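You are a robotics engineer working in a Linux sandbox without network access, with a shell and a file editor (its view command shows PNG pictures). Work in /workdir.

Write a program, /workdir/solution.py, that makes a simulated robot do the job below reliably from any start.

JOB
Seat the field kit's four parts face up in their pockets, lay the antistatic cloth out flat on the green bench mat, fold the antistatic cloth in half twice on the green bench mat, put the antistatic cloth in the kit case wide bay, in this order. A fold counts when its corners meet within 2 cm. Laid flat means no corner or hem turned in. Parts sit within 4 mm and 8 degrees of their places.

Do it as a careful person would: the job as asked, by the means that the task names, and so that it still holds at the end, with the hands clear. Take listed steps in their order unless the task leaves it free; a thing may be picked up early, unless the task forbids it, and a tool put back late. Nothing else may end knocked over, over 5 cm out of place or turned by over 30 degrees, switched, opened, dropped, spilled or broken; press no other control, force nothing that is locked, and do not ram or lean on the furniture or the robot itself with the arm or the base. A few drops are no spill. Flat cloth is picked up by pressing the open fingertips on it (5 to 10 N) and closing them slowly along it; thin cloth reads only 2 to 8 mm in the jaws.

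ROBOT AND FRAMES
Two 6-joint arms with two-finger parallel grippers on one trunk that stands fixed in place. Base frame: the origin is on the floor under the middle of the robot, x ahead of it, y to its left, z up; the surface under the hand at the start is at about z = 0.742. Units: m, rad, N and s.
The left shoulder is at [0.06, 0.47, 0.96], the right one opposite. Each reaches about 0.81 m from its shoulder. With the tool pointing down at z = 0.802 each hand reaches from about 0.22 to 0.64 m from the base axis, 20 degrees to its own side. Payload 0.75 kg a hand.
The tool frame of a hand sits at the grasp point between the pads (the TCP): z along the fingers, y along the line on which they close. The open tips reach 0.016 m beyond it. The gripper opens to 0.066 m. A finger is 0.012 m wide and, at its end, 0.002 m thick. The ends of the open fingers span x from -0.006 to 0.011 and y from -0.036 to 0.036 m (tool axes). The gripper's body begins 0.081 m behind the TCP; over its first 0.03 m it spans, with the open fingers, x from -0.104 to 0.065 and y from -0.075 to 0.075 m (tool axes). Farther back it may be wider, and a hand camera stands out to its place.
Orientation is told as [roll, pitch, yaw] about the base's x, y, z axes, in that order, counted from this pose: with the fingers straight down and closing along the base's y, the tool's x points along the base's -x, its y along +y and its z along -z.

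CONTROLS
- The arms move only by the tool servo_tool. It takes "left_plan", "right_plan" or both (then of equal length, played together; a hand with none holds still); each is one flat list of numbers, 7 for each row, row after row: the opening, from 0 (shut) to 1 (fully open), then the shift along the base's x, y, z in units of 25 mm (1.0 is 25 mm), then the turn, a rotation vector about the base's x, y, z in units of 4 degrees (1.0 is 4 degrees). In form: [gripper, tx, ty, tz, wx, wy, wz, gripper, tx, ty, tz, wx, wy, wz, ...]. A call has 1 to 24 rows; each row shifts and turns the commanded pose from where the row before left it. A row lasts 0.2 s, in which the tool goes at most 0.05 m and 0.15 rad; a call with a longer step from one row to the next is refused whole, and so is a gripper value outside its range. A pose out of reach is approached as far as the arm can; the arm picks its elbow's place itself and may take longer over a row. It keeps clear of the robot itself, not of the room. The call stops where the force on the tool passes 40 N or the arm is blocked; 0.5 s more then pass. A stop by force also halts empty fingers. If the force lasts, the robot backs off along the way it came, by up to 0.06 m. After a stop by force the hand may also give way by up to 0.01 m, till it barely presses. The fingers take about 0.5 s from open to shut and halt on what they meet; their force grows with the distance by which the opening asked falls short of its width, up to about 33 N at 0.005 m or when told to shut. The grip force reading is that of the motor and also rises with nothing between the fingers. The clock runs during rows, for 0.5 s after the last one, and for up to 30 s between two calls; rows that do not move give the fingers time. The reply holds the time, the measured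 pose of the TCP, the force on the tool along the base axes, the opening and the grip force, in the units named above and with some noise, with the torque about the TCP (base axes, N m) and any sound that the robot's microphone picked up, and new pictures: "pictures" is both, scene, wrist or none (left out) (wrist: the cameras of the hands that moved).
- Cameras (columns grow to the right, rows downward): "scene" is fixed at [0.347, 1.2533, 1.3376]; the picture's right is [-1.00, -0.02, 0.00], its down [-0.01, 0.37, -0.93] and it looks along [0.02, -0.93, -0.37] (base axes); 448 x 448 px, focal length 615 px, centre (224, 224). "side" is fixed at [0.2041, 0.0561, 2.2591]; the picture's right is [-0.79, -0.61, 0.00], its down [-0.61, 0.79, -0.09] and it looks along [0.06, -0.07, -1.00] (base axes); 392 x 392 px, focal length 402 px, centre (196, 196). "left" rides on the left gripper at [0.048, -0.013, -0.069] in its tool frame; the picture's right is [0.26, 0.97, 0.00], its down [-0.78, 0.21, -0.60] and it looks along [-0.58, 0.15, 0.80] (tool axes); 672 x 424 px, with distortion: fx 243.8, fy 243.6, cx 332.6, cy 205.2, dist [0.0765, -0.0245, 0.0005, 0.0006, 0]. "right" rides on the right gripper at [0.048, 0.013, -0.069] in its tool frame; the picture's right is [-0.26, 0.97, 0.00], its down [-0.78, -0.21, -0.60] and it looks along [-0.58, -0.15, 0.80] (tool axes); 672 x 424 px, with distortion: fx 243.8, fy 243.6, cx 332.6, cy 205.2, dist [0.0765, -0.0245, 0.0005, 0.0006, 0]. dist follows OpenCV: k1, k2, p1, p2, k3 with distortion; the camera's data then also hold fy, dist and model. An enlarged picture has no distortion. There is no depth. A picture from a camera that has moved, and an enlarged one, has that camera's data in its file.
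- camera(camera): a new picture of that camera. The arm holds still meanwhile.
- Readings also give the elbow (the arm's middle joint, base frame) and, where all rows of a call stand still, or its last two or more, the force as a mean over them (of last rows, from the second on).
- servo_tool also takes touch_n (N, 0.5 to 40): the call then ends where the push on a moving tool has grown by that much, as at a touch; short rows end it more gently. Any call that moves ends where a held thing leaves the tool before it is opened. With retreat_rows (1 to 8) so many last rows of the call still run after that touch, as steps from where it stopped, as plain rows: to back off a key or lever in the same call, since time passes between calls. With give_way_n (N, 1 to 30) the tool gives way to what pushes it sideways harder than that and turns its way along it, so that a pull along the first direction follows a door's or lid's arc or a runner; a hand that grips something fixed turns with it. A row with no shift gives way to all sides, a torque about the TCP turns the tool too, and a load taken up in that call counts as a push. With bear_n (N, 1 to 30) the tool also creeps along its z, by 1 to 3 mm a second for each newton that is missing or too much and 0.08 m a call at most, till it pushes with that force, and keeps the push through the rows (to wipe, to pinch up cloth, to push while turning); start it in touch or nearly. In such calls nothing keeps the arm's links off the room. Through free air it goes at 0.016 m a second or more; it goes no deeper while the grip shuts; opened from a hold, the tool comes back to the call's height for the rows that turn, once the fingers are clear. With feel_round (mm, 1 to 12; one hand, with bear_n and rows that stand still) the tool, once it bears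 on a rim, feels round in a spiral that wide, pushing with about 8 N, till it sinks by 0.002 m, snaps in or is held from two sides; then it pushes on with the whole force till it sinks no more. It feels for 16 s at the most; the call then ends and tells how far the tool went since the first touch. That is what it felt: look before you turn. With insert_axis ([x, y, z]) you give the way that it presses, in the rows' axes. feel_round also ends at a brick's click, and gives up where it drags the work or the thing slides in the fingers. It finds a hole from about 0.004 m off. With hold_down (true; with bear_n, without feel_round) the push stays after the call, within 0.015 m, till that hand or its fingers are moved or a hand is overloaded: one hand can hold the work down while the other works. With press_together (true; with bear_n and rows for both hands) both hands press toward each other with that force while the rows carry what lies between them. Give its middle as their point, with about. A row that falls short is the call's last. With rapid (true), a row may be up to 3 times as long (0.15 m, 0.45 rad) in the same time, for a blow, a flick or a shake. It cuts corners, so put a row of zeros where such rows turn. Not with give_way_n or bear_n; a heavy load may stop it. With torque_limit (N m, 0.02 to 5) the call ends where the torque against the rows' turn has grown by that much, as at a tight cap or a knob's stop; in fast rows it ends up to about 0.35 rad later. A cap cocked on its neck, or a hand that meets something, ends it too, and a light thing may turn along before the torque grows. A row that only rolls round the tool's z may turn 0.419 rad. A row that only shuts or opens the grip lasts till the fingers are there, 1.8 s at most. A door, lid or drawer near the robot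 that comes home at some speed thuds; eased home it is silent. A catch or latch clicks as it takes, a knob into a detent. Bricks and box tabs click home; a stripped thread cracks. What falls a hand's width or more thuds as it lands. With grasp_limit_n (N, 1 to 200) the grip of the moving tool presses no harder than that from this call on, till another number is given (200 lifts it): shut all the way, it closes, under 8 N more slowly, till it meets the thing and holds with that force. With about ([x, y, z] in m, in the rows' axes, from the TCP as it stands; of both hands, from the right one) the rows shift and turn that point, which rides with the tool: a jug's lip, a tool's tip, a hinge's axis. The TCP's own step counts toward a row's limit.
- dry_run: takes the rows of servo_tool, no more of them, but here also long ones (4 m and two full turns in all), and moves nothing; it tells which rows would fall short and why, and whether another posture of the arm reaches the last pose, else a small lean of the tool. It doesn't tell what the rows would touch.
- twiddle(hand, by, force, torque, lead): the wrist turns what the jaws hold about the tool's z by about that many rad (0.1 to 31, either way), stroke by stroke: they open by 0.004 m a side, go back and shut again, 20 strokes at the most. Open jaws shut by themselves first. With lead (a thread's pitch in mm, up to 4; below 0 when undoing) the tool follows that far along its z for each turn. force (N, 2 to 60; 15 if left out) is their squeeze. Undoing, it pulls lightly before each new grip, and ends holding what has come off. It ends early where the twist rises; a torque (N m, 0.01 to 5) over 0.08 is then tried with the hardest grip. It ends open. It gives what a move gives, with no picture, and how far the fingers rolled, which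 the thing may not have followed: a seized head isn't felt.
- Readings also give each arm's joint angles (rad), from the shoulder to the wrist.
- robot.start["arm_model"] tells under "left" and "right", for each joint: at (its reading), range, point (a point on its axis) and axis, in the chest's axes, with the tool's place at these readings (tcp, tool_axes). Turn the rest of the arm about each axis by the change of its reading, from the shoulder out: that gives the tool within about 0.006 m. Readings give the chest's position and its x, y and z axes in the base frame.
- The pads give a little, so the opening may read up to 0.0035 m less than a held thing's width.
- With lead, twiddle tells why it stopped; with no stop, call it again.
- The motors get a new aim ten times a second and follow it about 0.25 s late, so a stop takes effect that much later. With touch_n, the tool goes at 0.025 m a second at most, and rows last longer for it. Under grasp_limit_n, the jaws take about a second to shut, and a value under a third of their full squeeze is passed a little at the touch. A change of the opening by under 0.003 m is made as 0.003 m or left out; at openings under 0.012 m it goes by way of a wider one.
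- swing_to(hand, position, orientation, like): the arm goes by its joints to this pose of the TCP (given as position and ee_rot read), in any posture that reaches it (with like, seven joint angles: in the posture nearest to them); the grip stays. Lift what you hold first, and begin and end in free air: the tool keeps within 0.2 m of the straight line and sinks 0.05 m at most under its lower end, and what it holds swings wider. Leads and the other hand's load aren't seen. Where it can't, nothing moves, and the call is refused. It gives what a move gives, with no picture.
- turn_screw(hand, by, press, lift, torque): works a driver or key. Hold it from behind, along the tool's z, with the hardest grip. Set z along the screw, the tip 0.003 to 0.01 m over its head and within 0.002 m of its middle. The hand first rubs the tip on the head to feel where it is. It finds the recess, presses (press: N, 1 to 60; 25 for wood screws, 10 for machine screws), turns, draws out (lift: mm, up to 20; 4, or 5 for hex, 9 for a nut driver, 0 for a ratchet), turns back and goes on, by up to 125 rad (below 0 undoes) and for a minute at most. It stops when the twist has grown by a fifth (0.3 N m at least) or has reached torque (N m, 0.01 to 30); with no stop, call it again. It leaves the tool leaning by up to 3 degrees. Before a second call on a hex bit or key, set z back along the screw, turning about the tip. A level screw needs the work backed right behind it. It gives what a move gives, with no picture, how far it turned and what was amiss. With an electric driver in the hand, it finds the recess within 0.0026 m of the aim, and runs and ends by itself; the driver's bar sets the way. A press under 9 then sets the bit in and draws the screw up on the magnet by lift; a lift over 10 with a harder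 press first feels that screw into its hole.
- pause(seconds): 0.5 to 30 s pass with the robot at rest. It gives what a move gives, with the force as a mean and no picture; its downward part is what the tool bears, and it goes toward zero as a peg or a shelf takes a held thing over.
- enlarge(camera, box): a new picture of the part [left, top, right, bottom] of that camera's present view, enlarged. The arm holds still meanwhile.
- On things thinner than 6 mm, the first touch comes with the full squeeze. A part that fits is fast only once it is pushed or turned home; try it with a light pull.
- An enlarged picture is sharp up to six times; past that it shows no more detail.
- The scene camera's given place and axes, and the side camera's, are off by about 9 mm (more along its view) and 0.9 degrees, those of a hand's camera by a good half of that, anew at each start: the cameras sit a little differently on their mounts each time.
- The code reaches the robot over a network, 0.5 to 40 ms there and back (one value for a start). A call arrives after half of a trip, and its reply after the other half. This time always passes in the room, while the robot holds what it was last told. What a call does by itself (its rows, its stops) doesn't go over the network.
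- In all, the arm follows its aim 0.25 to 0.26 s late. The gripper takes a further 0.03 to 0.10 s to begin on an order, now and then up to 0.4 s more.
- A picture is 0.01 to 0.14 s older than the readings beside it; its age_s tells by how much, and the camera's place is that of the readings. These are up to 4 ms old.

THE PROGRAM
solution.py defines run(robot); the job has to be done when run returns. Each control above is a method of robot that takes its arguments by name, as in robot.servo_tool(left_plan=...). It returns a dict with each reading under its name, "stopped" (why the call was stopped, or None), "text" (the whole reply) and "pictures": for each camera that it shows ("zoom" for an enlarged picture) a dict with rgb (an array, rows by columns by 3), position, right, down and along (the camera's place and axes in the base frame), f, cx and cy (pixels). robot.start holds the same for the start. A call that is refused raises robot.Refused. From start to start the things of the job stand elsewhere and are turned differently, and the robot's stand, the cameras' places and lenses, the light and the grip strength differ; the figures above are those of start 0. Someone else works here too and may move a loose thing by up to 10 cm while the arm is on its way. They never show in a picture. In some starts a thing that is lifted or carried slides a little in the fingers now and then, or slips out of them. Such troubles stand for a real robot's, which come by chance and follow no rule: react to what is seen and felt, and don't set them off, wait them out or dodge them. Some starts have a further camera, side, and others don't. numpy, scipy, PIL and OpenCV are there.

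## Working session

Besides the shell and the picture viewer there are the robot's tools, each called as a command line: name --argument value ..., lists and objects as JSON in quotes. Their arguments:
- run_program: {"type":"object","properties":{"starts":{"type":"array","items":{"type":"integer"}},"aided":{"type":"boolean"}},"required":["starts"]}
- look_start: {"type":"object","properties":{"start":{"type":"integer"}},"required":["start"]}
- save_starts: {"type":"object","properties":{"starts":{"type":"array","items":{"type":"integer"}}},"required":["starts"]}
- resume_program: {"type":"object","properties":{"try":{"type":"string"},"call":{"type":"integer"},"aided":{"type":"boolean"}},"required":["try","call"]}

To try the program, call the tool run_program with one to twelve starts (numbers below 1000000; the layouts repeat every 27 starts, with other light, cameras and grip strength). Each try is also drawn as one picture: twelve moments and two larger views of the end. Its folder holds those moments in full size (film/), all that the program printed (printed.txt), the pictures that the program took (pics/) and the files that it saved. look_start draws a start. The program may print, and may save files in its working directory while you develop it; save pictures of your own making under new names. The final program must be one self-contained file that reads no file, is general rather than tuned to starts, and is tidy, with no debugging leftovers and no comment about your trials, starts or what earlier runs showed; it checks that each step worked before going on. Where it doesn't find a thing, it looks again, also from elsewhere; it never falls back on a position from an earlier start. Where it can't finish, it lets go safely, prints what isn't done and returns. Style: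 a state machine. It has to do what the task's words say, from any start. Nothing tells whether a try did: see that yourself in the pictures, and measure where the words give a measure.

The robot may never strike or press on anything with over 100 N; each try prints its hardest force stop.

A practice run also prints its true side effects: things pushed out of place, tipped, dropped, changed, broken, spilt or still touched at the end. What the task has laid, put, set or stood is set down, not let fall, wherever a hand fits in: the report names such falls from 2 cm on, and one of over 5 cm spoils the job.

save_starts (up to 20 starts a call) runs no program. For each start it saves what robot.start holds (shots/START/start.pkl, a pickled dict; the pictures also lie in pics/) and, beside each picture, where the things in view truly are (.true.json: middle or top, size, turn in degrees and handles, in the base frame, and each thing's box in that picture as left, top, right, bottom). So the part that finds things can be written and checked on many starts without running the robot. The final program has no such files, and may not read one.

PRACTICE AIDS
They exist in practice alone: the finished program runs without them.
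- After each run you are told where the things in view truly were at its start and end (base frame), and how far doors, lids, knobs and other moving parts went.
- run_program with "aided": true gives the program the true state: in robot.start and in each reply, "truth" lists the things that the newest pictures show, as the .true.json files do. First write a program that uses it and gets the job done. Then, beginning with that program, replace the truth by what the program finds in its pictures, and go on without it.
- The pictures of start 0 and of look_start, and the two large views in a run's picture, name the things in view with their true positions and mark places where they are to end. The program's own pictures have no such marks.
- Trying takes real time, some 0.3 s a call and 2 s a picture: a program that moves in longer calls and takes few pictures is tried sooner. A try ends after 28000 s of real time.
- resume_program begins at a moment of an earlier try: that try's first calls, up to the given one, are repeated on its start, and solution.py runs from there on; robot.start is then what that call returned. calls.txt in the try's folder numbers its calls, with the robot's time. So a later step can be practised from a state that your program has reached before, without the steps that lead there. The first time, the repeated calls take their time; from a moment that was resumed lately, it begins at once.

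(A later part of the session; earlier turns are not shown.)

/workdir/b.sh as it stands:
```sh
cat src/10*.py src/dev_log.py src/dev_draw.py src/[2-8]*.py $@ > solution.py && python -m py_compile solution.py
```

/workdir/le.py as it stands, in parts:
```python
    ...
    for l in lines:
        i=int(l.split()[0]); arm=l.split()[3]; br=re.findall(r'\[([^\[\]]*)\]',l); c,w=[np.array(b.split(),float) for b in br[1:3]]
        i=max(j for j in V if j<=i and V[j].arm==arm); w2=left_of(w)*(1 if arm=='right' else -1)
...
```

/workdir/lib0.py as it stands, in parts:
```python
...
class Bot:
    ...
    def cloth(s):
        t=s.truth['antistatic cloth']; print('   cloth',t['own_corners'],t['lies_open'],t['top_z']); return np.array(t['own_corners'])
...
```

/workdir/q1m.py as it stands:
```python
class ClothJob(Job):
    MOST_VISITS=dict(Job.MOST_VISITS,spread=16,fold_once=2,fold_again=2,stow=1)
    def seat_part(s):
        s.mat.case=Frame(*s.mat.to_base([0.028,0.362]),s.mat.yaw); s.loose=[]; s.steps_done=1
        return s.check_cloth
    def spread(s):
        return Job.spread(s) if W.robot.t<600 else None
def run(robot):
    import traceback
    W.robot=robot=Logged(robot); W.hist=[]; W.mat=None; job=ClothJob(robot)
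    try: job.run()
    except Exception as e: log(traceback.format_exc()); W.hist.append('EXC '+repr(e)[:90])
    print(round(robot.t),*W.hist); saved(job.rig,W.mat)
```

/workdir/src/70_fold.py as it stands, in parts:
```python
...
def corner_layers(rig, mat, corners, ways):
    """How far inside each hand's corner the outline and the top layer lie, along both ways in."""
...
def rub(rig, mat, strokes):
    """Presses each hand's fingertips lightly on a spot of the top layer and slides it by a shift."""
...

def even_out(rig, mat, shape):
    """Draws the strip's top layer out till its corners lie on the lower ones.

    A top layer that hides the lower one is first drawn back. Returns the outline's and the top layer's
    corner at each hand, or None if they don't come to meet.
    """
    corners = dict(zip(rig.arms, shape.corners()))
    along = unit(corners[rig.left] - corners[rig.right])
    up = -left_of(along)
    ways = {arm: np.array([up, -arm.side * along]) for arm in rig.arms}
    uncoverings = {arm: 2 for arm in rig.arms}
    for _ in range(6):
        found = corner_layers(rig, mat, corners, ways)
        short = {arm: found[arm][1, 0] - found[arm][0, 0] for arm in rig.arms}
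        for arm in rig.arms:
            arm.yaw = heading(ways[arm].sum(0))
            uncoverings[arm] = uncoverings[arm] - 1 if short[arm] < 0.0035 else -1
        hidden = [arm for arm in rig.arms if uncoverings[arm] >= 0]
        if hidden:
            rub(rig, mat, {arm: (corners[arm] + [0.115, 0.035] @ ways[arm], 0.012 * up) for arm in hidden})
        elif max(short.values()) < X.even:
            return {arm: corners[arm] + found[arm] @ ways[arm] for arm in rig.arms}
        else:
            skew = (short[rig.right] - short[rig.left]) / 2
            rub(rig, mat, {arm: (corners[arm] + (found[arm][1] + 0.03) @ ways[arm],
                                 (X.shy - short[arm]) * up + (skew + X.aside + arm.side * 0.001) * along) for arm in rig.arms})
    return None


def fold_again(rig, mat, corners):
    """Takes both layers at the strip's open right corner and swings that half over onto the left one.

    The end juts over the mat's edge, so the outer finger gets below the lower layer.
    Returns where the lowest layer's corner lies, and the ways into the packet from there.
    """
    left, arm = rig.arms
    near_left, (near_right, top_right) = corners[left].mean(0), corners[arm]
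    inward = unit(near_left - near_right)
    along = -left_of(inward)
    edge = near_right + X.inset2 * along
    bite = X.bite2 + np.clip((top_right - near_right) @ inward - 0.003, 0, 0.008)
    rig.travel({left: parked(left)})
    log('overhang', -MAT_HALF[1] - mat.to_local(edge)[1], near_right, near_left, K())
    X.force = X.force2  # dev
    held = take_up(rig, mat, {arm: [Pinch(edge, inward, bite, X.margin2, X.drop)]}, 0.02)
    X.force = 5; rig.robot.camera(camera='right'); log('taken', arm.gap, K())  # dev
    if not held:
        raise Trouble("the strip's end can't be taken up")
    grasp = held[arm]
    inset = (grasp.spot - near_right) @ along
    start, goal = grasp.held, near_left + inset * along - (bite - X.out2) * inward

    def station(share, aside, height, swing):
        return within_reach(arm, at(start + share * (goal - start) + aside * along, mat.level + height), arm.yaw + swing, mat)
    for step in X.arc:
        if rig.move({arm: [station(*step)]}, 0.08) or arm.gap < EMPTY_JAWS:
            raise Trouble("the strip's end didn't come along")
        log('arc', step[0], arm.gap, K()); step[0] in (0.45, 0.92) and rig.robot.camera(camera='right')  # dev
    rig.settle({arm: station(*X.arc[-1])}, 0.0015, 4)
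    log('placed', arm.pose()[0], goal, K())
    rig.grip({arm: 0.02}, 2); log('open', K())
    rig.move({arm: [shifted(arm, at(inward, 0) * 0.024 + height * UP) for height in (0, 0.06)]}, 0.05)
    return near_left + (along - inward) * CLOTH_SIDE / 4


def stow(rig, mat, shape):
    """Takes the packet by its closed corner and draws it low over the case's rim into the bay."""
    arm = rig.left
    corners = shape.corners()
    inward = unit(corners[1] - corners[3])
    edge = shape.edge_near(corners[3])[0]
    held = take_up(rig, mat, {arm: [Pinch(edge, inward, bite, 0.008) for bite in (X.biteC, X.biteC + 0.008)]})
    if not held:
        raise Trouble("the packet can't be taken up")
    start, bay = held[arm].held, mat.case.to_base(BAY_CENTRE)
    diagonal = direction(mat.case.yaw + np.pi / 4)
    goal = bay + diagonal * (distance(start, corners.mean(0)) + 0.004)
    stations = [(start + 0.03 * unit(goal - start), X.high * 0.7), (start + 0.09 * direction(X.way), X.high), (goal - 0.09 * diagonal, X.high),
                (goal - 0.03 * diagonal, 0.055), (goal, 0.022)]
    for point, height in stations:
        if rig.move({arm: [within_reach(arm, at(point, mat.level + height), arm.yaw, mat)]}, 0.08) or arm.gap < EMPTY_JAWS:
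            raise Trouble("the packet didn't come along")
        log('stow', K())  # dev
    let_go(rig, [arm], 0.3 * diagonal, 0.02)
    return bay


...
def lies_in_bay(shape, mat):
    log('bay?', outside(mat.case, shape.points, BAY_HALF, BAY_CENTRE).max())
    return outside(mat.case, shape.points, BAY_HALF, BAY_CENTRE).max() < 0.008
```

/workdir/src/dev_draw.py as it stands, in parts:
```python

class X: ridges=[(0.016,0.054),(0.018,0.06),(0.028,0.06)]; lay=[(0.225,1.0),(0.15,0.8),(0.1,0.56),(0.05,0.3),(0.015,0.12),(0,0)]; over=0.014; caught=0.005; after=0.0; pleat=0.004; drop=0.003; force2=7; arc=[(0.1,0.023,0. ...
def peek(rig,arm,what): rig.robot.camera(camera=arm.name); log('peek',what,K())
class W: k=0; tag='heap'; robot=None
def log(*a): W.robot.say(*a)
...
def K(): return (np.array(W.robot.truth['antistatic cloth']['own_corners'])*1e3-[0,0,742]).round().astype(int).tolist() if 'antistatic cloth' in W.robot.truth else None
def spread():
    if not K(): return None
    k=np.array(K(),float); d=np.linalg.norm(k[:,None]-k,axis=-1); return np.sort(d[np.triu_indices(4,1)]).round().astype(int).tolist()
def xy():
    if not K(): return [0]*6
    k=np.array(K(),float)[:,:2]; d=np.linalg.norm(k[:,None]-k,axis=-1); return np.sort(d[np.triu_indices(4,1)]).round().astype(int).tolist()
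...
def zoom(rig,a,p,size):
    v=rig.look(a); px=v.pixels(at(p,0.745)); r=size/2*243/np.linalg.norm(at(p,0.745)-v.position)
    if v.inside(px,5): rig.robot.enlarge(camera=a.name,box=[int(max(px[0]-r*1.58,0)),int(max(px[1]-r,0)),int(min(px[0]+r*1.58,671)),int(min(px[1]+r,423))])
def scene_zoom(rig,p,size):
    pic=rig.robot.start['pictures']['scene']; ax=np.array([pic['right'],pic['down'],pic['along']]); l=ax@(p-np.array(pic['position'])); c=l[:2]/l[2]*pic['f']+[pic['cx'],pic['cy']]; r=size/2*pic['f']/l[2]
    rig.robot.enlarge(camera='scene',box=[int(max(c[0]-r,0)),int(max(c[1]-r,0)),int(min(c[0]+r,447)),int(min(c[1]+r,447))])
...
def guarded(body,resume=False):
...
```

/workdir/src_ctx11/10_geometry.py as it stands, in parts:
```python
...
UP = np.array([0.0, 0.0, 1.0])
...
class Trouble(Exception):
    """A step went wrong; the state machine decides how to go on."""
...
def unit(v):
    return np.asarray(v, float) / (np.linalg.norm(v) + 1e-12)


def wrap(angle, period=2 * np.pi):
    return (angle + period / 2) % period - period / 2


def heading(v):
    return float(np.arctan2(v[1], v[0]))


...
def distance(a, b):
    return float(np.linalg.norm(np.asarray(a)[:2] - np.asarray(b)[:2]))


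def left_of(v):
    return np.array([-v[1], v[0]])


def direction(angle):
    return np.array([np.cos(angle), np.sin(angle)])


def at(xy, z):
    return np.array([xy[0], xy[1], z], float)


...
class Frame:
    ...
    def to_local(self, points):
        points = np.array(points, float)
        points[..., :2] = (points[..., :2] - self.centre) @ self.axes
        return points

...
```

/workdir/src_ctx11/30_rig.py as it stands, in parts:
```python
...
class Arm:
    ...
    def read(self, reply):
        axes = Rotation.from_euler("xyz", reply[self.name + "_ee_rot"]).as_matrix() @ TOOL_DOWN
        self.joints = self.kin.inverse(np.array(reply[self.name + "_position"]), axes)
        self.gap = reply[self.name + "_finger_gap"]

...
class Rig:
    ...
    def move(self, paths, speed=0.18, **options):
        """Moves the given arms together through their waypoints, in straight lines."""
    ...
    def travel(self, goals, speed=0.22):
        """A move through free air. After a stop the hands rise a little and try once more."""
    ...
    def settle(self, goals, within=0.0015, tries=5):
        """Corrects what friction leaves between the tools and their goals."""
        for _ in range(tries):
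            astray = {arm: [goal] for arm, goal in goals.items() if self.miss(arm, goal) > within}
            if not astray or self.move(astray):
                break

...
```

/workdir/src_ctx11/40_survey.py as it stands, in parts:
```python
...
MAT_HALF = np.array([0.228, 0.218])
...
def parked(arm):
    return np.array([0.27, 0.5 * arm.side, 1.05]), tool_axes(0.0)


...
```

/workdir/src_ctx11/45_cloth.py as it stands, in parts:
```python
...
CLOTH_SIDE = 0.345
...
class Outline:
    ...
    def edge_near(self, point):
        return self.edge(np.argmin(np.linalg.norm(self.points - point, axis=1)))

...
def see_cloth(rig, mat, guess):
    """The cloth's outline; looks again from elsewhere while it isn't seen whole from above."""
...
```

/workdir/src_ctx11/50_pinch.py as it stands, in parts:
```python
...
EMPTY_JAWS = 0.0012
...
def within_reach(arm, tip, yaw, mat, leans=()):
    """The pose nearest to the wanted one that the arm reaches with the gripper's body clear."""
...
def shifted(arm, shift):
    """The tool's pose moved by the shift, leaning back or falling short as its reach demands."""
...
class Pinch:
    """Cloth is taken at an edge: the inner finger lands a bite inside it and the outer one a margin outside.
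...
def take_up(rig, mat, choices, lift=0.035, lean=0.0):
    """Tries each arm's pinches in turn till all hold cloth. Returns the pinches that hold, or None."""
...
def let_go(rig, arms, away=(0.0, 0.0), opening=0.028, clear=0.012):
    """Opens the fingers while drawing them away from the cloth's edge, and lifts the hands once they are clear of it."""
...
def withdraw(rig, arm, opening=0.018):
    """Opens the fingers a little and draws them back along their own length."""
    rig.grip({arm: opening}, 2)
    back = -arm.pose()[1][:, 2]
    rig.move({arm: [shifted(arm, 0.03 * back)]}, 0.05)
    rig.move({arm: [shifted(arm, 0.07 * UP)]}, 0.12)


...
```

run_program --starts '[11,5,16,2,3,6,8,12,17,4,15,19]' --aided true

```text
start 11: the program ran to its end; ended at 651 s after 548 calls; force stops 0; side effects: none; picture: runs/070_start11/film.png
truly, at the start (base frame, m): strap tester middle [0.33, 0.26, 0.757], turned -84.0 degrees; earthing block middle [0.341, 0.45, 0.759], turned -131.0 degrees; fuse pack middle [0.316, 0.361, 0.757], turned -65.0 degrees; cord reel middle [0.305, 0.181, 0.756], turned 57.0 degrees; antistatic cloth middle [0.458, -0.533, 0.76], its own corners [[0.358, -0.523, 0.741], [0.457, -0.471, 0.741], [0.497, -0.631, 0.741], [0.423, -0.649, 0.764]], 28% lying open; green bench mat top [0.5, -0.09, 0.742], turned -90.0 degrees; kit case wide bay top [0.565, 0.272, 0.744], turned -90.0 degrees; kit case middle [0.528, 0.272, 0.753], turned -180.0 degrees
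truly, at the end (base frame, m): strap tester middle [0.33, 0.26, 0.757], turned -84.0 degrees; earthing block middle [0.341, 0.45, 0.759], turned -131.0 degrees; fuse pack middle [0.316, 0.361, 0.757], turned -65.0 degrees; cord reel middle [0.305, 0.181, 0.756], turned 57.0 degrees; antistatic cloth middle [0.412, -0.036, 0.766], its own corners [[0.397, -0.037, 0.749], [0.454, 0.032, 0.743], [0.383, -0.001, 0.768], [0.379, -0.034, 0.743]], 15% lying open; green bench mat top [0.5, -0.09, 0.742], turned -90.0 degrees; kit case wide bay top [0.565, 0.272, 0.744], turned -90.0 degrees; red tape gun middle [0.484, 0.595, 0.769], turned 8.0 degrees
not done: laying the cloth flat, folding it once, folding it again, stowing it
651 h2 d3 k3 d4 d3 k5 h9 F1:[22, 27] E:[16, 20] F2:23/24 ST:280/280 ST:100/100

start 5: the program ran to its end; ended at 648 s after 508 calls; force stops 0; side effects: none; picture: runs/070_start5/film.png
truly, at the start (base frame, m): strap tester middle [0.343, 0.145, 0.758], turned -180.0 degrees; earthing block middle [0.331, 0.42, 0.759], turned -29.0 degrees; fuse pack middle [0.429, 0.436, 0.757], turned -100.0 degrees; cord reel middle [0.311, 0.27, 0.756], turned 82.0 degrees; antistatic cloth middle [0.457, -0.467, 0.759], its own corners [[0.35, -0.495, 0.741], [0.424, -0.414, 0.741], [0.533, -0.535, 0.741], [0.507, -0.593, 0.741]], 26% lying open; green bench mat top [0.501, -0.09, 0.742], turned -90.0 degrees; kit case wide bay top [0.565, 0.272, 0.744], turned -90.0 degrees; kit case middle [0.528, 0.272, 0.753], turned -180.0 degrees
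truly, at the end (base frame, m): strap tester middle [0.343, 0.145, 0.758], turned -180.0 degrees; earthing block middle [0.331, 0.42, 0.759], turned -29.0 degrees; fuse pack middle [0.429, 0.436, 0.757], turned -100.0 degrees; cord reel middle [0.311, 0.27, 0.756], turned 82.0 degrees; antistatic cloth middle [0.39, -0.127, 0.749], its own corners [[0.318, -0.34, 0.741], [0.428, -0.158, 0.743], [0.423, 0.114, 0.756], [0.476, -0.192, 0.743]], 43% lying open; green bench mat top [0.501, -0.09, 0.742], turned -90.0 degrees; kit case wide bay top [0.565, 0.272, 0.744], turned -90.0 degrees; red tape gun middle [0.484, 0.595, 0.769], turned 8.0 degrees
not done: laying the cloth flat, folding it once, folding it again, stowing it
648 h2 d3 k3 d3 d2 k4 h4 d3 d3 k3 d3

start 16: the program ran to its end; ended at 650 s after 521 calls; force stops 0; side effects: none; picture: runs/070_start16/film.png
truly, at the start (base frame, m): strap tester middle [0.347, 0.232, 0.757], turned -86.0 degrees; earthing block middle [0.361, 0.359, 0.759], turned -35.0 degrees; fuse pack middle [0.368, 0.448, 0.757], turned 132.0 degrees; cord reel middle [0.357, 0.157, 0.756], turned -164.0 degrees; antistatic cloth middle [0.479, -0.503, 0.758], its own corners [[0.369, -0.473, 0.741], [0.478, -0.444, 0.741], [0.548, -0.602, 0.741], [0.445, -0.567, 0.751]], 27% lying open; green bench mat top [0.551, -0.09, 0.742], turned -90.0 degrees; kit case wide bay top [0.615, 0.272, 0.744], turned -90.0 degrees; kit case middle [0.578, 0.272, 0.753], turned -180.0 degrees
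truly, at the end (base frame, m): strap tester middle [0.347, 0.232, 0.757], turned -86.0 degrees; earthing block middle [0.361, 0.359, 0.759], turned -35.0 degrees; fuse pack middle [0.368, 0.448, 0.757], turned 132.0 degrees; cord reel middle [0.357, 0.157, 0.756], turned -164.0 degrees; antistatic cloth middle [0.565, 0.207, 0.755], its own corners [[0.538, 0.305, 0.758], [0.423, 0.099, 0.754], [0.422, 0.097, 0.744], [0.54, 0.286, 0.748]], 41% lying open; green bench mat top [0.551, -0.09, 0.742], turned -90.0 degrees; kit case wide bay top [0.615, 0.272, 0.744], turned -90.0 degrees; red tape gun middle [0.534, 0.595, 0.769], turned 8.0 degrees
not done: laying the cloth flat, folding it once, folding it again, stowing it
650 h2 d4 k4 h8 h8 d3 k6 h9 F1:[19, 34] E:[12, 13] F2:15/29 ST:238/239

start 2: the program ran to its end; ended at 502 s after 398 calls; force stops 0; side effects: none; picture: runs/070_start2/film.png
truly, at the start (base frame, m): strap tester middle [0.313, 0.196, 0.757], turned -91.0 degrees; earthing block middle [0.319, 0.262, 0.759], turned -102.0 degrees; fuse pack middle [0.322, 0.364, 0.757], turned -17.0 degrees; cord reel middle [0.324, 0.123, 0.756], turned -177.0 degrees; antistatic cloth middle [0.459, -0.562, 0.759], its own corners [[0.342, -0.554, 0.741], [0.458, -0.497, 0.741], [0.519, -0.65, 0.741], [0.407, -0.664, 0.741]], 28% lying open; green bench mat top [0.501, -0.14, 0.742], turned -90.0 degrees; kit case wide bay top [0.565, 0.222, 0.744], turned -90.0 degrees; kit case middle [0.528, 0.222, 0.753], turned -180.0 degrees
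truly, at the end (base frame, m): strap tester middle [0.313, 0.196, 0.757], turned -91.0 degrees; earthing block middle [0.319, 0.262, 0.759], turned -102.0 degrees; fuse pack middle [0.322, 0.364, 0.757], turned -17.0 degrees; cord reel middle [0.324, 0.123, 0.756], turned -177.0 degrees; antistatic cloth middle [0.57, 0.231, 0.748], its own corners [[0.482, 0.298, 0.745], [0.483, 0.304, 0.745], [0.49, 0.317, 0.756], [0.493, 0.304, 0.76]], 27% lying open; green bench mat top [0.501, -0.14, 0.742], turned -90.0 degrees; kit case wide bay top [0.565, 0.222, 0.744], turned -90.0 degrees; red tape gun middle [0.484, 0.545, 0.769], turned 8.0 degrees; shipping carton right wall middle [0.425, 0.755, 0.744], turned to 2.0 degrees (shut 90.0, open 0.0)
truly, parts that move: shipping carton right bottom flap turns from 90 (shut) to 0 (open) degrees: -0 at the start, -0 to -0 on the way, -0 at the end; shipping carton back bottom flap turns from 90 (shut) to 0 (open) degrees: 0 at the start, 0 to 0 on the way, 0 at the end; shipping carton right wall turns from 90 (shut) to 0 (open) degrees: 2 at the start, 2 to 2 on the way, 2 at the end
done
502 h2 d4 h9 b9 h9 h9 F1:[32, 34] E:[6, 10] F2:14/20 ST:21/23

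start 3: the program ran to its end; ended at 648 s after 503 calls; force stops 0; side effects: none; picture: runs/070_start3/film.png
truly, at the start (base frame, m): strap tester middle [0.332, 0.181, 0.757], turned -105.0 degrees; earthing block middle [0.329, 0.248, 0.759], turned -81.0 degrees; fuse pack middle [0.368, 0.352, 0.757], turned 118.0 degrees; cord reel middle [0.264, 0.06, 0.756], turned -126.0 degrees; antistatic cloth middle [0.443, -0.589, 0.759], its own corners [[0.342, -0.54, 0.741], [0.464, -0.523, 0.741], [0.484, -0.696, 0.741], [0.372, -0.681, 0.741]], 25% lying open; green bench mat top [0.501, -0.19, 0.742], turned -90.0 degrees; kit case wide bay top [0.565, 0.172, 0.744], turned -90.0 degrees; kit case middle [0.528, 0.172, 0.753], turned -180.0 degrees
truly, at the end (base frame, m): strap tester middle [0.332, 0.181, 0.757], turned -105.0 degrees; earthing block middle [0.329, 0.248, 0.759], turned -81.0 degrees; fuse pack middle [0.368, 0.352, 0.757], turned 118.0 degrees; cord reel middle [0.264, 0.06, 0.756], turned -126.0 degrees; antistatic cloth middle [0.458, -0.174, 0.744], its own corners [[0.284, -0.009, 0.743], [0.297, -0.323, 0.761], [0.634, -0.344, 0.747], [0.612, -0.012, 0.75]], 95% lying open; green bench mat top [0.501, -0.19, 0.742], turned -90.0 degrees; kit case wide bay top [0.564, 0.174, 0.744], turned -90.0 degrees; red tape gun middle [0.484, 0.495, 0.769], turned 8.0 degrees; shipping carton back bottom flap middle [0.336, 0.735, 0.751], turned to 0.0 degrees (shut 90.0, open 0.0); shipping carton back wall middle [0.425, 0.735, 0.751], turned to 178.0 degrees (shut 90.0, open 0.0)
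truly, parts that move: shipping carton right bottom flap turns from 90 (shut) to 0 (open) degrees: -0 at the start, -0 to -0 on the way, -0 at the end; shipping carton back bottom flap turns from 90 (shut) to 0 (open) degrees: 0 at the start, 0 to 0 on the way, 0 at the end; shipping carton right wall turns from 90 (shut) to 0 (open) degrees: 2 at the start, 2 to 2 on the way, 2 at the end; shipping carton back wall turns from 90 (shut) to 0 (open) degrees: 178 at the start, 178 to 178 on the way, 178 at the end
not done: laying the cloth flat, folding it once, folding it again, stowing it
648 h2 d3 d3 k4 h4 d4 h7 d4 k6 k6 h9 b9

start 6: the program ran to its end; ended at 629 s after 487 calls; force stops 0; side effects: none; picture: runs/070_start6/film.png
truly, at the start (base frame, m): strap tester middle [0.332, 0.243, 0.757], turned -79.0 degrees; earthing block middle [0.342, 0.456, 0.759], turned -86.0 degrees; fuse pack middle [0.33, 0.336, 0.757], turned 78.0 degrees; cord reel middle [0.292, 0.161, 0.756], turned -112.0 degrees; antistatic cloth middle [0.527, -0.446, 0.757], its own corners [[0.412, -0.397, 0.741], [0.543, -0.384, 0.741], [0.57, -0.532, 0.741], [0.463, -0.55, 0.743]], 29% lying open; green bench mat top [0.5, -0.09, 0.742], turned -90.0 degrees; kit case wide bay top [0.565, 0.272, 0.744], turned -90.0 degrees; kit case middle [0.528, 0.272, 0.753], turned -180.0 degrees
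truly, at the end (base frame, m): strap tester middle [0.332, 0.243, 0.757], turned -79.0 degrees; earthing block middle [0.342, 0.456, 0.759], turned -86.0 degrees; fuse pack middle [0.33, 0.336, 0.757], turned 78.0 degrees; cord reel middle [0.292, 0.161, 0.756], turned -112.0 degrees; antistatic cloth middle [0.425, -0.078, 0.749], its own corners [[0.548, -0.215, 0.752], [0.428, 0.105, 0.756], [0.405, 0.114, 0.763], [0.544, -0.192, 0.747]], 41% lying open; green bench mat top [0.5, -0.09, 0.742], turned -90.0 degrees; kit case wide bay top [0.565, 0.272, 0.744], turned -90.0 degrees; red tape gun middle [0.484, 0.595, 0.769], turned 8.0 degrees; kit case middle [0.529, 0.272, 0.753], turned -180.0 degrees
not done: laying the cloth flat, folding it once, folding it again, stowing it
628 h2 d3 k6 h9 b9 F1:[23, 37] E:[14, 18] F2:18/23 ST:225/225 ST:67/75 d2 d3

start 8: the program ran to its end; ended at 611 s after 477 calls; force stops 0; side effects: none; picture: runs/070_start8/film.png
truly, at the start (base frame, m): strap tester middle [0.319, 0.242, 0.757], turned -68.0 degrees; earthing block middle [0.305, 0.331, 0.759], turned 131.0 degrees; fuse pack middle [0.354, 0.471, 0.757], turned 96.0 degrees; cord reel middle [0.298, 0.161, 0.756], turned 58.0 degrees; antistatic cloth middle [0.493, -0.432, 0.758], its own corners [[0.383, -0.421, 0.741], [0.474, -0.371, 0.743], [0.561, -0.511, 0.741], [0.467, -0.517, 0.763]], 25% lying open; green bench mat top [0.5, -0.09, 0.742], turned -90.0 degrees; kit case wide bay top [0.565, 0.272, 0.744], turned -90.0 degrees; kit case middle [0.528, 0.272, 0.753], turned -180.0 degrees
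truly, at the end (base frame, m): strap tester middle [0.319, 0.242, 0.757], turned -68.0 degrees; earthing block middle [0.305, 0.331, 0.759], turned 131.0 degrees; fuse pack middle [0.354, 0.471, 0.757], turned 96.0 degrees; cord reel middle [0.298, 0.161, 0.756], turned 58.0 degrees; antistatic cloth middle [0.458, -0.065, 0.744], its own corners [[0.625, -0.235, 0.757], [0.617, 0.086, 0.743], [0.287, 0.098, 0.751], [0.291, -0.232, 0.743]], 96% lying open; green bench mat top [0.5, -0.09, 0.742], turned -90.0 degrees; kit case wide bay top [0.565, 0.272, 0.744], turned -90.0 degrees; red tape gun middle [0.484, 0.595, 0.769], turned 8.0 degrees
truly, parts that move: shipping carton right bottom flap turns from 90 (shut) to 0 (open) degrees: -0 at the start, -0 to -0 on the way, -0 at the end
not done: laying the cloth flat, folding it once, folding it again, stowing it
611 h2 d3 d4 d5 k5 h9 h8 b9 h9 h9 b9

start 12: the program ran to its end; ended at 398 s after 340 calls; force stops 0; side effects: none; picture: runs/070_start12/film.png
truly, at the start (base frame, m): strap tester middle [0.32, 0.197, 0.757], turned -82.0 degrees; earthing block middle [0.335, 0.269, 0.759], turned -113.0 degrees; fuse pack middle [0.312, 0.35, 0.757], turned -10.0 degrees; cord reel middle [0.311, 0.121, 0.756], turned -88.0 degrees; antistatic cloth middle [0.438, -0.51, 0.757], its own corners [[0.334, -0.463, 0.741], [0.451, -0.44, 0.741], [0.491, -0.614, 0.741], [0.452, -0.535, 0.778]], 24% lying open; green bench mat top [0.501, -0.14, 0.742], turned -90.0 degrees; kit case wide bay top [0.565, 0.222, 0.744], turned -90.0 degrees; kit case middle [0.528, 0.222, 0.753], turned -180.0 degrees
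truly, at the end (base frame, m): strap tester middle [0.32, 0.197, 0.757], turned -82.0 degrees; earthing block middle [0.335, 0.269, 0.759], turned -113.0 degrees; fuse pack middle [0.312, 0.35, 0.757], turned -10.0 degrees; cord reel middle [0.311, 0.121, 0.756], turned -88.0 degrees; antistatic cloth middle [0.57, 0.227, 0.748], its own corners [[0.487, 0.311, 0.75], [0.484, 0.302, 0.748], [0.485, 0.3, 0.745], [0.498, 0.288, 0.758]], 26% lying open; green bench mat top [0.501, -0.14, 0.742], turned -90.0 degrees; kit case wide bay top [0.565, 0.222, 0.744], turned -90.0 degrees; red tape gun middle [0.484, 0.545, 0.769], turned 8.0 degrees; shipping carton right wall middle [0.425, 0.755, 0.744], turned to 2.0 degrees (shut 90.0, open 0.0)
truly, parts that move: shipping carton right bottom flap turns from 90 (shut) to 0 (open) degrees: -0 at the start, -0 to -0 on the way, -0 at the end; shipping carton back bottom flap turns from 90 (shut) to 0 (open) degrees: 0 at the start, 0 to 0 on the way, 0 at the end; shipping carton right wall turns from 90 (shut) to 0 (open) degrees: 2 at the start, 2 to 2 on the way, 2 at the end
done
398 h2 d4 h7 h9 F1:[17, 29] E:[2, 4] F2:26/27 ST:25/27

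start 17: the program ran to its end; ended at 610 s after 479 calls; force stops 0; side effects: none; picture: runs/070_start17/film.png
truly, at the start (base frame, m): strap tester middle [0.313, 0.3, 0.757], turned -85.0 degrees; earthing block middle [0.413, 0.451, 0.759], turned -77.0 degrees; fuse pack middle [0.301, 0.373, 0.757], turned -8.0 degrees; cord reel middle [0.312, 0.185, 0.756], turned -99.0 degrees; antistatic cloth middle [0.45, -0.503, 0.758], its own corners [[0.319, -0.489, 0.741], [0.443, -0.444, 0.741], [0.526, -0.598, 0.741], [0.433, -0.604, 0.741]], 27% lying open; green bench mat top [0.5, -0.09, 0.742], turned -90.0 degrees; kit case wide bay top [0.565, 0.272, 0.744], turned -90.0 degrees; kit case middle [0.528, 0.272, 0.753], turned -180.0 degrees
truly, at the end (base frame, m): strap tester middle [0.313, 0.3, 0.757], turned -85.0 degrees; earthing block middle [0.413, 0.451, 0.759], turned -77.0 degrees; fuse pack middle [0.301, 0.373, 0.757], turned -8.0 degrees; cord reel middle [0.312, 0.185, 0.756], turned -99.0 degrees; antistatic cloth middle [0.402, -0.127, 0.751], its own corners [[0.408, -0.162, 0.743], [0.325, -0.318, 0.754], [0.31, -0.202, 0.746], [0.413, 0.103, 0.752]], 50% lying open; green bench mat top [0.5, -0.09, 0.742], turned -90.0 degrees; kit case wide bay top [0.565, 0.272, 0.744], turned -90.0 degrees; red tape gun middle [0.484, 0.595, 0.769], turned 8.0 degrees
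truly, parts that move: shipping carton right bottom flap turns from 90 (shut) to 0 (open) degrees: -0 at the start, -0 to -0 on the way, -0 at the end
not done: laying the cloth flat, folding it once, folding it again, stowing it
610 h2 d3 k5 h8 h9 F1:[22, 28] E:[7, 29] F2:34/34 ST:243/243 ST:152/153 d3 d4

start 4: the program ran to its end; ended at 495 s after 408 calls; force stops 0; side effects: none; picture: runs/070_start4/film.png
truly, at the start (base frame, m): strap tester middle [0.316, 0.225, 0.757], turned 111.0 degrees; earthing block middle [0.443, 0.462, 0.759], turned -124.0 degrees; fuse pack middle [0.331, 0.481, 0.757], turned 179.0 degrees; cord reel middle [0.303, 0.305, 0.756], turned 123.0 degrees; antistatic cloth middle [0.511, -0.452, 0.757], its own corners [[0.38, -0.437, 0.741], [0.513, -0.388, 0.741], [0.569, -0.545, 0.741], [0.492, -0.563, 0.741]], 27% lying open; green bench mat top [0.5, -0.09, 0.742], turned -90.0 degrees; kit case wide bay top [0.565, 0.272, 0.744], turned -90.0 degrees; kit case middle [0.528, 0.272, 0.753], turned -180.0 degrees
truly, at the end (base frame, m): strap tester middle [0.316, 0.225, 0.757], turned 111.0 degrees; earthing block middle [0.443, 0.462, 0.759], turned -124.0 degrees; fuse pack middle [0.331, 0.481, 0.757], turned 179.0 degrees; cord reel middle [0.303, 0.305, 0.756], turned 123.0 degrees; antistatic cloth middle [0.576, 0.275, 0.747], its own corners [[0.486, 0.34, 0.745], [0.485, 0.345, 0.746], [0.485, 0.352, 0.751], [0.482, 0.337, 0.756]], 26% lying open; green bench mat top [0.5, -0.09, 0.742], turned -90.0 degrees; kit case wide bay top [0.565, 0.272, 0.744], turned -90.0 degrees; red tape gun middle [0.484, 0.595, 0.769], turned 8.0 degrees
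spread: the cloth slipped out of a hand
done
495 h2 d4 h9 b8 h9 F1:[17, 33] E:[1, 2] F2:16/17 ST:15/16

start 15: the program ran to its end; ended at 641 s after 492 calls; force stops 0; side effects: none; picture: runs/070_start15/film.png
truly, at the start (base frame, m): strap tester middle [0.433, 0.44, 0.757], turned 127.0 degrees; earthing block middle [0.303, 0.289, 0.759], turned -92.0 degrees; fuse pack middle [0.315, 0.428, 0.757], turned 168.0 degrees; cord reel middle [0.319, 0.181, 0.756], turned 135.0 degrees; antistatic cloth middle [0.525, -0.394, 0.758], its own corners [[0.406, -0.391, 0.741], [0.524, -0.341, 0.741], [0.601, -0.467, 0.741], [0.533, -0.441, 0.784]], 25% lying open; green bench mat top [0.5, -0.09, 0.742], turned -90.0 degrees; kit case wide bay top [0.565, 0.272, 0.744], turned -90.0 degrees; kit case middle [0.528, 0.272, 0.753], turned -180.0 degrees
truly, at the end (base frame, m): strap tester middle [0.433, 0.44, 0.757], turned 127.0 degrees; earthing block middle [0.303, 0.289, 0.759], turned -92.0 degrees; fuse pack middle [0.315, 0.428, 0.757], turned 168.0 degrees; cord reel middle [0.319, 0.181, 0.756], turned 135.0 degrees; antistatic cloth middle [0.459, -0.069, 0.744], its own corners [[0.611, -0.232, 0.764], [0.296, -0.22, 0.76], [0.294, 0.109, 0.747], [0.628, 0.075, 0.743]], 98% lying open; green bench mat top [0.5, -0.09, 0.742], turned -90.0 degrees; kit case wide bay top [0.565, 0.272, 0.744], turned -90.0 degrees; red tape gun middle [0.484, 0.595, 0.769], turned 8.0 degrees
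truly, parts that move: shipping carton right bottom flap turns from 90 (shut) to 0 (open) degrees: -0 at the start, -0 to -0 on the way, -0 at the end
not done: laying the cloth flat, folding it once, folding it again, stowing it
640 h2 d3 k3 d3 k5 h9 b9 h9 h9 k8 h9

start 19: the program ran to its end; ended at 634 s after 497 calls; force stops 0; side effects: none; picture: runs/070_start19/film.png
truly, at the start (base frame, m): strap tester middle [0.308, 0.267, 0.757], turned 107.0 degrees; earthing block middle [0.325, 0.346, 0.759], turned 73.0 degrees; fuse pack middle [0.438, 0.433, 0.757], turned 172.0 degrees; cord reel middle [0.303, 0.174, 0.756], turned -107.0 degrees; antistatic cloth middle [0.487, -0.506, 0.758], its own corners [[0.384, -0.493, 0.741], [0.492, -0.459, 0.741], [0.542, -0.602, 0.741], [0.462, -0.61, 0.741]], 25% lying open; green bench mat top [0.5, -0.09, 0.742], turned -90.0 degrees; kit case wide bay top [0.565, 0.272, 0.744], turned -90.0 degrees; kit case middle [0.528, 0.272, 0.753], turned -180.0 degrees
truly, at the end (base frame, m): strap tester middle [0.308, 0.267, 0.757], turned 107.0 degrees; earthing block middle [0.325, 0.346, 0.759], turned 73.0 degrees; fuse pack middle [0.438, 0.433, 0.757], turned 172.0 degrees; cord reel middle [0.303, 0.174, 0.756], turned -107.0 degrees; antistatic cloth middle [0.459, -0.068, 0.744], its own corners [[0.274, 0.092, 0.745], [0.301, -0.236, 0.743], [0.632, -0.231, 0.757], [0.6, 0.089, 0.757]], 98% lying open; green bench mat top [0.5, -0.09, 0.742], turned -90.0 degrees; kit case wide bay top [0.565, 0.272, 0.744], turned -90.0 degrees; red tape gun middle [0.484, 0.595, 0.769], turned 8.0 degrees
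spread: the cloth slipped out of a hand
not done: laying the cloth flat, folding it once, folding it again, stowing it
634 h2 d3 h8 h9 b1 d3 d6 h8 h9 h9 h9 h9
```

```bash
cd /workdir; cat > fo.py <<'E'
import sys,re,glob,numpy as np
# fo.py RUN starts... : compact fold report; corners ordered L1 L2 (left bottom, top) L4 L3 (right bottom, top)
def Ks(l): 
    m=re.search(r'\[\[.*?\]\]',l); return np.array(eval(m.group(0))) if m else None
for st in sys.argv[2:]:
    print('==',st); order=None
    for l in open('runs/%s_start%s/log.txt'%(sys.argv[1],st)):
        w=l.split()
        if len(w)<3: continue
        nums=lambda i:np.array(re.findall(r'\[([^\[\]]*)\]',l)[i].split(),float)
        if w[2]=='SEEN': flat=Ks(l)
        if w[2]=='held':
            near=np.argsort(flat[:,0]); order=[max(near[2:],key=lambda i:flat[i,1]),max(near[:2],key=lambda i:flat[i,1]),min(near[2:],key=lambda i:flat[i,1]),min(near[:2],key=lambda i:flat[i,1])]
            print('flat z',flat[order,2],'held',re.sub(r'\s+','',''.join(re.findall(r'array\((.*?)\)',l))))
        def pair(k): k=k[order]; return 'L%s z%d,%d R%s z%d,%d'%(((k[1]-k[0])*[1,-1,0])[:2].tolist(),k[0,2],k[1,2],(k[3]-k[2])[:2].tolist(),k[2,2],k[3,2])
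        def rel(k): k=k[order]; return ' '.join(str((q-k[0]*[1,1,0]).tolist()).replace(' ','') for q in k[[1,3,2]])
        if w[2]=='layers':
            a=nums(0); s='%s[%.0f,%.0f]'%(w[3][0],a[2]-a[0],a[3]-a[1])
            if w[3]=='left': first=s
            else: print('  see',first,s,'true',pair(Ks(l)).replace(', ',','))
        if w[2]=='rub': print('    rub',w[3][0],nums(0).round().astype(int),nums(1)[:2].round().astype(int),'dz%.0f'%nums(3)[2],end='' if w[3]=='left' else '\n')
        if w[2]=='overhang': print('  over',w[3][:5])
        if w[2]=='taken': k=Ks(l)[order]; print('  taken',(k[3]-k[2]).tolist(),'z',k[2,2],end='')
        if w[2] in('placed','open') or w[2:4] in(['RES','F2'],['RES','ST']): print(' ',w[2] if w[2]!='RES' else w[3],rel(Ks(l)),end='\n' if w[2]=='RES' else '')
E
python fo.py 070 11 16 2 6 12 17 4
```

```text
== 11
flat z [ 1 14 11  1] held [-0.0062,-0.0181][-0.0012,0.0149]
  see l[15,0] r[16,13] true L[25,-11] z4,15 R[19,11] z-1,2
    rub l [-12   5] [-11   7] dz-12    rub r [-13   3] [-14   3] dz-13
  see l[5,0] r[1,16] true L[11,-17] z4,15 R[-1,16] z-1,2
  over 0.017
  taken [-3, 1, 17] z 19  placed [3,15,7] [1,-8,25] [6,-11,10]  open [3,15,9] [7,-4,33] [13,-19,29]  F2 [3,15,7] [4,23,10] [8,6,22]
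  ST [1,-12,1] [231,147,3] [118,214,17]
  ST [18,-3,7] [75,66,1] [4,33,26]
== 16
flat z [17  1 14  1] held [-0.0067,-0.0238][-0.0002,0.0191]
  see l[22,0] r[1,14] true L[30,-16] z1,1 R[-8,17] z-1,3
    rub r [12  0] [11  3] dz-13
  see l[22,0] r[10,14] true L[30,-15] z1,1 R[2,16] z-1,6
    rub l [-19  -3] [-19  -2] dz-12    rub r [-7 -4] [-7 -4] dz-13
  see l[6,0] r[3,11] true L[5,-11] z1,1 R[-6,12] z-1,4
  over 0.020
  taken [-2, 0, 16] z 23  placed [4,10,2] [7,-15,27] [8,-19,12]  open [4,10,1] [11,-10,31] [16,-22,35]  F2 [4,10,1] [8,9,12] [12,-3,26]
  ST [-1,-2,2] [117,187,6] [115,206,16]
== 2
flat z [6 1 1 1] held [-0.0068,-0.0209][0.0002,0.0198]
  see l[29,4] r[34,0] true L[28,15] z1,3 R[33,-6] z4,1
    rub l [-26   6] [-26   8] dz-14    rub r [-31   4] [-32   5] dz-15
  see l[0,0] r[0,2] true L[-4,9] z1,3 R[-6,2] z1,2
  over 0.012
  taken [-7, 1, 1] z 39  placed [-5,-11,2] [-5,-22,26] [1,-23,24]  open [-5,-10,2] [1,-13,30] [4,-16,27]  F2 [-5,-10,2] [0,3,16] [3,-8,18]
  ST [1,6,3] [8,19,14] [11,6,18]
== 6
flat z [1 1 1 1] held [-0.009,-0.0152][0.0007,0.0166]
  see l[23,0] r[4,14] true L[31,-20] z5,1 R[-3,23] z1,4
    rub l [-19  -6] [-20  -6] dz-13    rub r [-1 -7] [-1 -8] dz-14
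  see l[3,0] r[0,10] true L[3,-14] z3,1 R[-6,17] z1,-1
  over 0.019
  taken [-5, 7, 14] z 26  placed [3,15,3] [1,-11,24] [7,-18,13]  open [3,15,1] [9,-12,32] [9,-26,21]  F2 [2,15,1] [6,17,16] [5,6,21]
  ST [0,-12,3] [125,175,10] [126,174,12]
  ST [16,8,1] [67,-4,34] [14,27,10]
== 12
flat z [ 1  7 17  1] held [-0.0087,-0.0172][-0.0044,0.0174]
  see l[18,6] r[24,0] true L[11,13] z1,9 R[27,-11] z1,2
    rub l [-14   8] [-12   9] dz-12    rub r [-21   6] [-21   8] dz-14
  see l[2,0] r[4,4] true L[-4,1] z1,10 R[2,1] z1,3
  over 0.007
  taken [-6, 0, 18] z 23  placed [-4,-1,9] [0,-15,25] [5,-19,10]  open [-4,-1,9] [3,-7,27] [9,-24,20]  F2 [-4,0,5] [6,10,7] [8,-16,15]
  ST [-1,2,6] [2,11,8] [13,-12,16]
== 17
flat z [20  6  1  1] held [-0.0096,-0.0167][-0.0045,0.019]
  see l[27,0] r[28,3] true L[11,-19] z1,7 R[28,3] z1,2
    rub l [-24   5] [-23   6] dz-13    rub r [-25   3] [-24   4] dz-14
  see l[4,0] r[0,6] true L[-15,-25] z1,7 R[-2,7] z1,3
  over 0.012
  taken [-4, 2, 9] z 32  placed [-13,26,3] [-15,1,22] [-11,-3,15]  open [-13,25,6] [-7,2,36] [-12,-7,20]  F2 [-13,25,5] [-9,33,3] [-13,9,13]
  ST [-19,-1,1] [114,202,3] [112,184,8]
  ST [64,-11,1] [140,60,1] [5,22,3]
== 4
flat z [1 1 1 8] held [-0.0046,-0.0193][-0.0002,0.0206]
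  see l[0,10] r[22,0] true L[-5,16] z1,1 R[27,-19] z13,3
    rub l [12  0] [13 -1] dz-13  see l[10,4] r[22,0] true L[8,9] z1,3 R[22,-12] z13,6
    rub l [-7 10] [-7 10] dz-14    rub r [-19   8] [-18   9] dz-13
  see l[4,0] r[4,3] true L[0,-2] z1,3 R[1,0] z10,11
  over 0.011
  taken [-3, 2, 2] z 34  placed [-2,3,2] [1,-17,27] [5,-23,28]  open [-2,3,2] [7,-11,32] [7,-15,31]  F2 [-2,3,2] [8,10,9] [4,-6,14]
  ST [-1,5,4] [-1,12,9] [-4,-3,14]
```

```bash
cd /workdir; python - <<'E'
import re
s=open('src/70_fold.py').read()
def fn(name): return re.search(r'def %s\(.*?(?=\n\n\ndef |\Z)'%name,s,re.S).group(0)
s=s.replace(fn('even_out'),'''def even_out(rig, mat, shape):
    """Draws the strip's top layer out till its corners lie on the lower ones.

    A top layer that hides the lower one is first drawn back. Returns the outline's and the top layer's
    corner at each hand, or None if they don't come to meet.
    """
    left, right = rig.arms
    corners = dict(zip(rig.arms, shape.corners()))
    along = unit(corners[left] - corners[right])
    up = -left_of(along)
    ways = {arm: np.array([up, -arm.side * along]) for arm in rig.arms}
    uncoverings = {arm: 2 for arm in rig.arms}
    for _ in range(7):
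        found = corner_layers(rig, mat, corners, ways)
        short, inset = ({arm: np.diff(found[arm][:, way])[0] for arm in rig.arms} for way in (0, 1))
        slant, aside = short[left] - short[right], 1.4 * (inset[right] - inset[left]) - X.aside
        for arm in rig.arms:
            arm.yaw = heading(ways[arm].sum(0))
            uncoverings[arm] = uncoverings[arm] - 1 if short[arm] < 0.0035 else -1
        hidden = [arm for arm in rig.arms if uncoverings[arm] >= 0]
        if hidden:
            rub(rig, mat, {arm: (corners[arm] + [0.115, 0.035] @ ways[arm], 0.012 * up) for arm in hidden})
        elif max(short.values()) < X.even and abs(aside) < X.even2:
            return {arm: corners[arm] + found[arm] @ ways[arm] for arm in rig.arms}
        else:
            rub(rig, mat, {arm: (corners[arm] + (found[arm][1] + 0.03) @ ways[arm],
                                 (arm.side * 0.001 - aside) * along - (max(short[arm], X.shy) + 0.2 * arm.side * slant - X.shy) * up)
                           for arm in rig.arms})
    return None''')
s=s.replace(fn('fold_again'),'''def fold_again(rig, mat, corners):
    """Takes both layers at the strip's open right corner and swings that half over onto the left one.

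    The end juts over the mat's edge, so the outer finger gets below the lower layer. The swing runs low and
    wide, which keeps the far corner from rolling under, and the hand leans into it so as not to kink the cloth.
    """
    left, arm = rig.arms
    near_left, near_right = corners[left][0], corners[arm][0]
    inward = unit(near_left - near_right)
    along = -left_of(inward)
    edge = near_right + X.inset2 * along
    log('overhang', -MAT_HALF[1] - mat.to_local(edge)[1], near_right, near_left, K())
    X.force = X.force2  # dev
    held = take_up(rig, mat, {arm: [Pinch(edge, inward, X.bite2, X.margin2, X.drop)]}, 0.015)
    X.force = 5; rig.robot.camera(camera='right'); log('taken', arm.gap, K())  # dev
    if not held:
        raise Trouble("the strip's end can't be taken up")
    grasp = held[arm]
    inset = (grasp.spot - near_right) @ along
    tow = -max(near_left[1] - X.lefty, 0.01) * (inward + X.slant * along)
    start = grasp.held + tow
    rig.move({arm: [(at(start, mat.level + 0.025), grasp.pose[1])]}, 0.06)
    ways = np.array([along, -inward])
    near_left = near_left + tow + corner_layers(rig, mat, {left: near_left + tow}, {left: ways})[left].mean(0) @ ways
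    rig.travel({left: parked(left)})
    inward = unit(near_left + inset * along - start)
    along = -left_of(inward)
    goal = near_left + inset * along - (X.bite2 - X.out2) * inward

    def station(share, aside, height, swing, lean):
        return within_reach(arm, at(start + share * (goal - start) + aside * along, mat.level + height),
                            heading(along) + swing, mat, [(direction(heading(inward) + swing), lean)])
    for step in X.arc:
        if rig.move({arm: [station(*step)]}, 0.08) or arm.gap < EMPTY_JAWS:
            raise Trouble("the strip's end didn't come along")
        log('arc', step[0], arm.gap, 'lean %.2f' % (-arm.pose()[1][:2, 2] @ direction(heading(inward) + step[3])), K()); step[0] > X.show and scene_zoom(rig, at(near_left + 0.08 * along - 0.1 * inward, mat.level + 0.03), 0.3)  # dev
    rig.settle({arm: station(*X.arc[-1])}, 0.0015, 4)
    log('placed', arm.pose()[0], goal, K())
    withdraw(rig, arm)
    log('open', K())
    return near_left + (along - inward) * CLOTH_SIDE / 4


def closed_corner_pinches(shape, corner):
    inward = unit(shape.corners().mean(0) - corner)
    return [Pinch(shape.edge_near(corner)[0], inward, bite, 0.008) for bite in (X.biteC, X.biteC + 0.008)]


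def bring_round(rig, mat, shape, corner):
    """Draws the packet by its closed corner into the left hand's reach. Returns where that corner then is."""
    arm = rig.right
    held = take_up(rig, mat, {arm: closed_corner_pinches(shape, corner)}, 0.025)
    if not held:
        raise Trouble("the packet can't be taken up")
    start, goal = held[arm].held, np.array([mat.near + 0.24, 0.0])
    turned = wrap(0.5 - heading(corner - shape.corners().mean(0)))
    for share, aside, height in X.round:
        pose = within_reach(arm, at(start + share * (goal - start) + [aside, 0], mat.level + height), arm.yaw + turned * share, mat)
        if rig.move({arm: [pose]}, 0.08) or arm.gap < EMPTY_JAWS:
            raise Trouble("the packet didn't come along")
        log('round', K()); X.show < 1 and scene_zoom(rig, arm.pose()[0] - [0.08, 0, 0], 0.3)  # dev
    let_go(rig, [arm], 0.3 * direction(0.5), 0.03)
    return goal + 0.03 * direction(0.5)''')
s=s.replace('''def stow(rig, mat, shape):''','''def stow(rig, mat, shape, corner):''').replace('''    corners = shape.corners()
    inward = unit(corners[1] - corners[3])
    edge = shape.edge_near(corners[3])[0]
    held = take_up(rig, mat, {arm: [Pinch(edge, inward, bite, 0.008) for bite in (X.biteC, X.biteC + 0.008)]})
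''','''    held = take_up(rig, mat, {arm: closed_corner_pinches(shape, corner)})
''').replace("distance(start, corners.mean(0))","distance(start, shape.corners().mean(0))")
open('src/70_fold.py','w').write(s)
p=open('src/50_pinch.py').read()
p=p.replace(re.search(r'def withdraw\(.*?(?=\n\n\nclass )',p,re.S).group(0),'''def withdraw(rig, arm, opening=0.02):
    """Lets go with a leaning hand: the upper finger lifts, then both slide back along their own length."""
    axes = arm.pose()[1]
    arm.opening = opening
    rig.move({arm: [shifted(arm, axes[:, 1] * np.sign(axes[2, 1]) * opening / 2)]}, 0.03)
    rig.move({arm: [shifted(arm, -0.025 * axes[:, 2])]}, 0.05)
    rig.move({arm: [shifted(arm, 0.07 * UP)]}, 0.12)''')
open('src/50_pinch.py','w').write(p)
d=open('src/dev_draw.py').read()
d=re.sub(r'arc=\[.*?\];','arc=[(0.1,0.023,0.045,-0.35,0.1),(0.27,0.073,0.06,-0.95,0.3),(0.45,0.113,0.055,-1.3,0.5),(0.72,0.103,0.045,-0.87,0.7),(0.92,0.058,0.04,-0.43,0.8),(0.99,0.013,0.03,-0.09,0.8),(1,0,0.013,0,0.8)]; lefty=-0.1; slant=0.33; show=0.5; even2=0.007; round=[(0.25,0.045,0.03),(0.6,0.05,0.03),(1,0,0.025),(1,0,0.012)];',d).replace('out2=0.002','out2=-0.002').replace('bias=0.006','bias=0.004')
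open('src/dev_draw.py','w').write(d)
E
cat > o2m.py <<'E'
def body(rig,mat):
    L,R=rig.arms
    sh=see_cloth(rig,mat,mat.centre+[-0.1,-0.06])
    c=even_out(rig,mat,sh); log('EVEN',K())
    g=fold_again(rig,mat,c)
    sh=see_cloth(rig,mat,g); zoom(rig,R,sh.centre,0.25); W.hist+=[K(),xy()[-1],spread()[-1]]; log('FOLD2',K())
    c=bring_round(rig,mat,sh,sh.corners()[2]); sh=see_cloth(rig,mat,c-[0.1,0.05]); zoom(rig,R,sh.centre,0.25); W.hist+=[xy()[-1],spread()[-1]]
    rig.travel({R:parked(R)}); g=stow(rig,mat,sh,min(sh.corners(),key=lambda p:distance(p,c))); sh=see_cloth(rig,mat,g); zoom(rig,L,sh.centre,0.3); W.hist+=[K(),xy()[-1],spread()[-1],lies_in_bay(sh,mat)]
run=guarded(body,True)
E
sh b.sh res.py o2m.py; python chk.py
```

```text
unused: ['PRESS_ON_CLOTH', 'glance', 'peek', 'run']
X missing set()
```

resume_program --try "064_start11" --call 240 --aided true

```text
start 11: the program ran to its end; ended at 499 s after 200 calls; force stops 0; side effects: none; picture: runs/071_start11/film.png
truly, at the start (base frame, m): strap tester middle [0.33, 0.26, 0.757], turned -84.0 degrees; earthing block middle [0.341, 0.45, 0.759], turned -131.0 degrees; fuse pack middle [0.316, 0.361, 0.757], turned -65.0 degrees; cord reel middle [0.305, 0.181, 0.756], turned 57.0 degrees; antistatic cloth middle [0.458, -0.533, 0.76], its own corners [[0.358, -0.523, 0.741], [0.457, -0.471, 0.741], [0.497, -0.631, 0.741], [0.423, -0.649, 0.764]], 28% lying open; green bench mat top [0.5, -0.09, 0.742], turned -90.0 degrees; kit case wide bay top [0.565, 0.272, 0.744], turned -90.0 degrees; kit case middle [0.528, 0.272, 0.753], turned -180.0 degrees
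truly, at the end (base frame, m): strap tester middle [0.33, 0.26, 0.757], turned -84.0 degrees; earthing block middle [0.341, 0.45, 0.759], turned -131.0 degrees; fuse pack middle [0.316, 0.361, 0.757], turned -65.0 degrees; cord reel middle [0.305, 0.181, 0.756], turned 57.0 degrees; antistatic cloth middle [0.565, 0.268, 0.748], its own corners [[0.484, 0.186, 0.747], [0.483, 0.186, 0.745], [0.494, 0.182, 0.76], [0.49, 0.178, 0.752]], 26% lying open; green bench mat top [0.5, -0.09, 0.742], turned -90.0 degrees; kit case wide bay top [0.565, 0.272, 0.744], turned -90.0 degrees; kit case middle [0.528, 0.272, 0.753], turned -180.0 degrees
499.1 [[269, -96, 2], [271, -94, 1], [268, -107, 16], [262, -103, 7]] 13 20 15 21 [[484, 186, 5], [483, 186, 3], [494, 182, 18], [490, 178, 10]] 12 19 True
```

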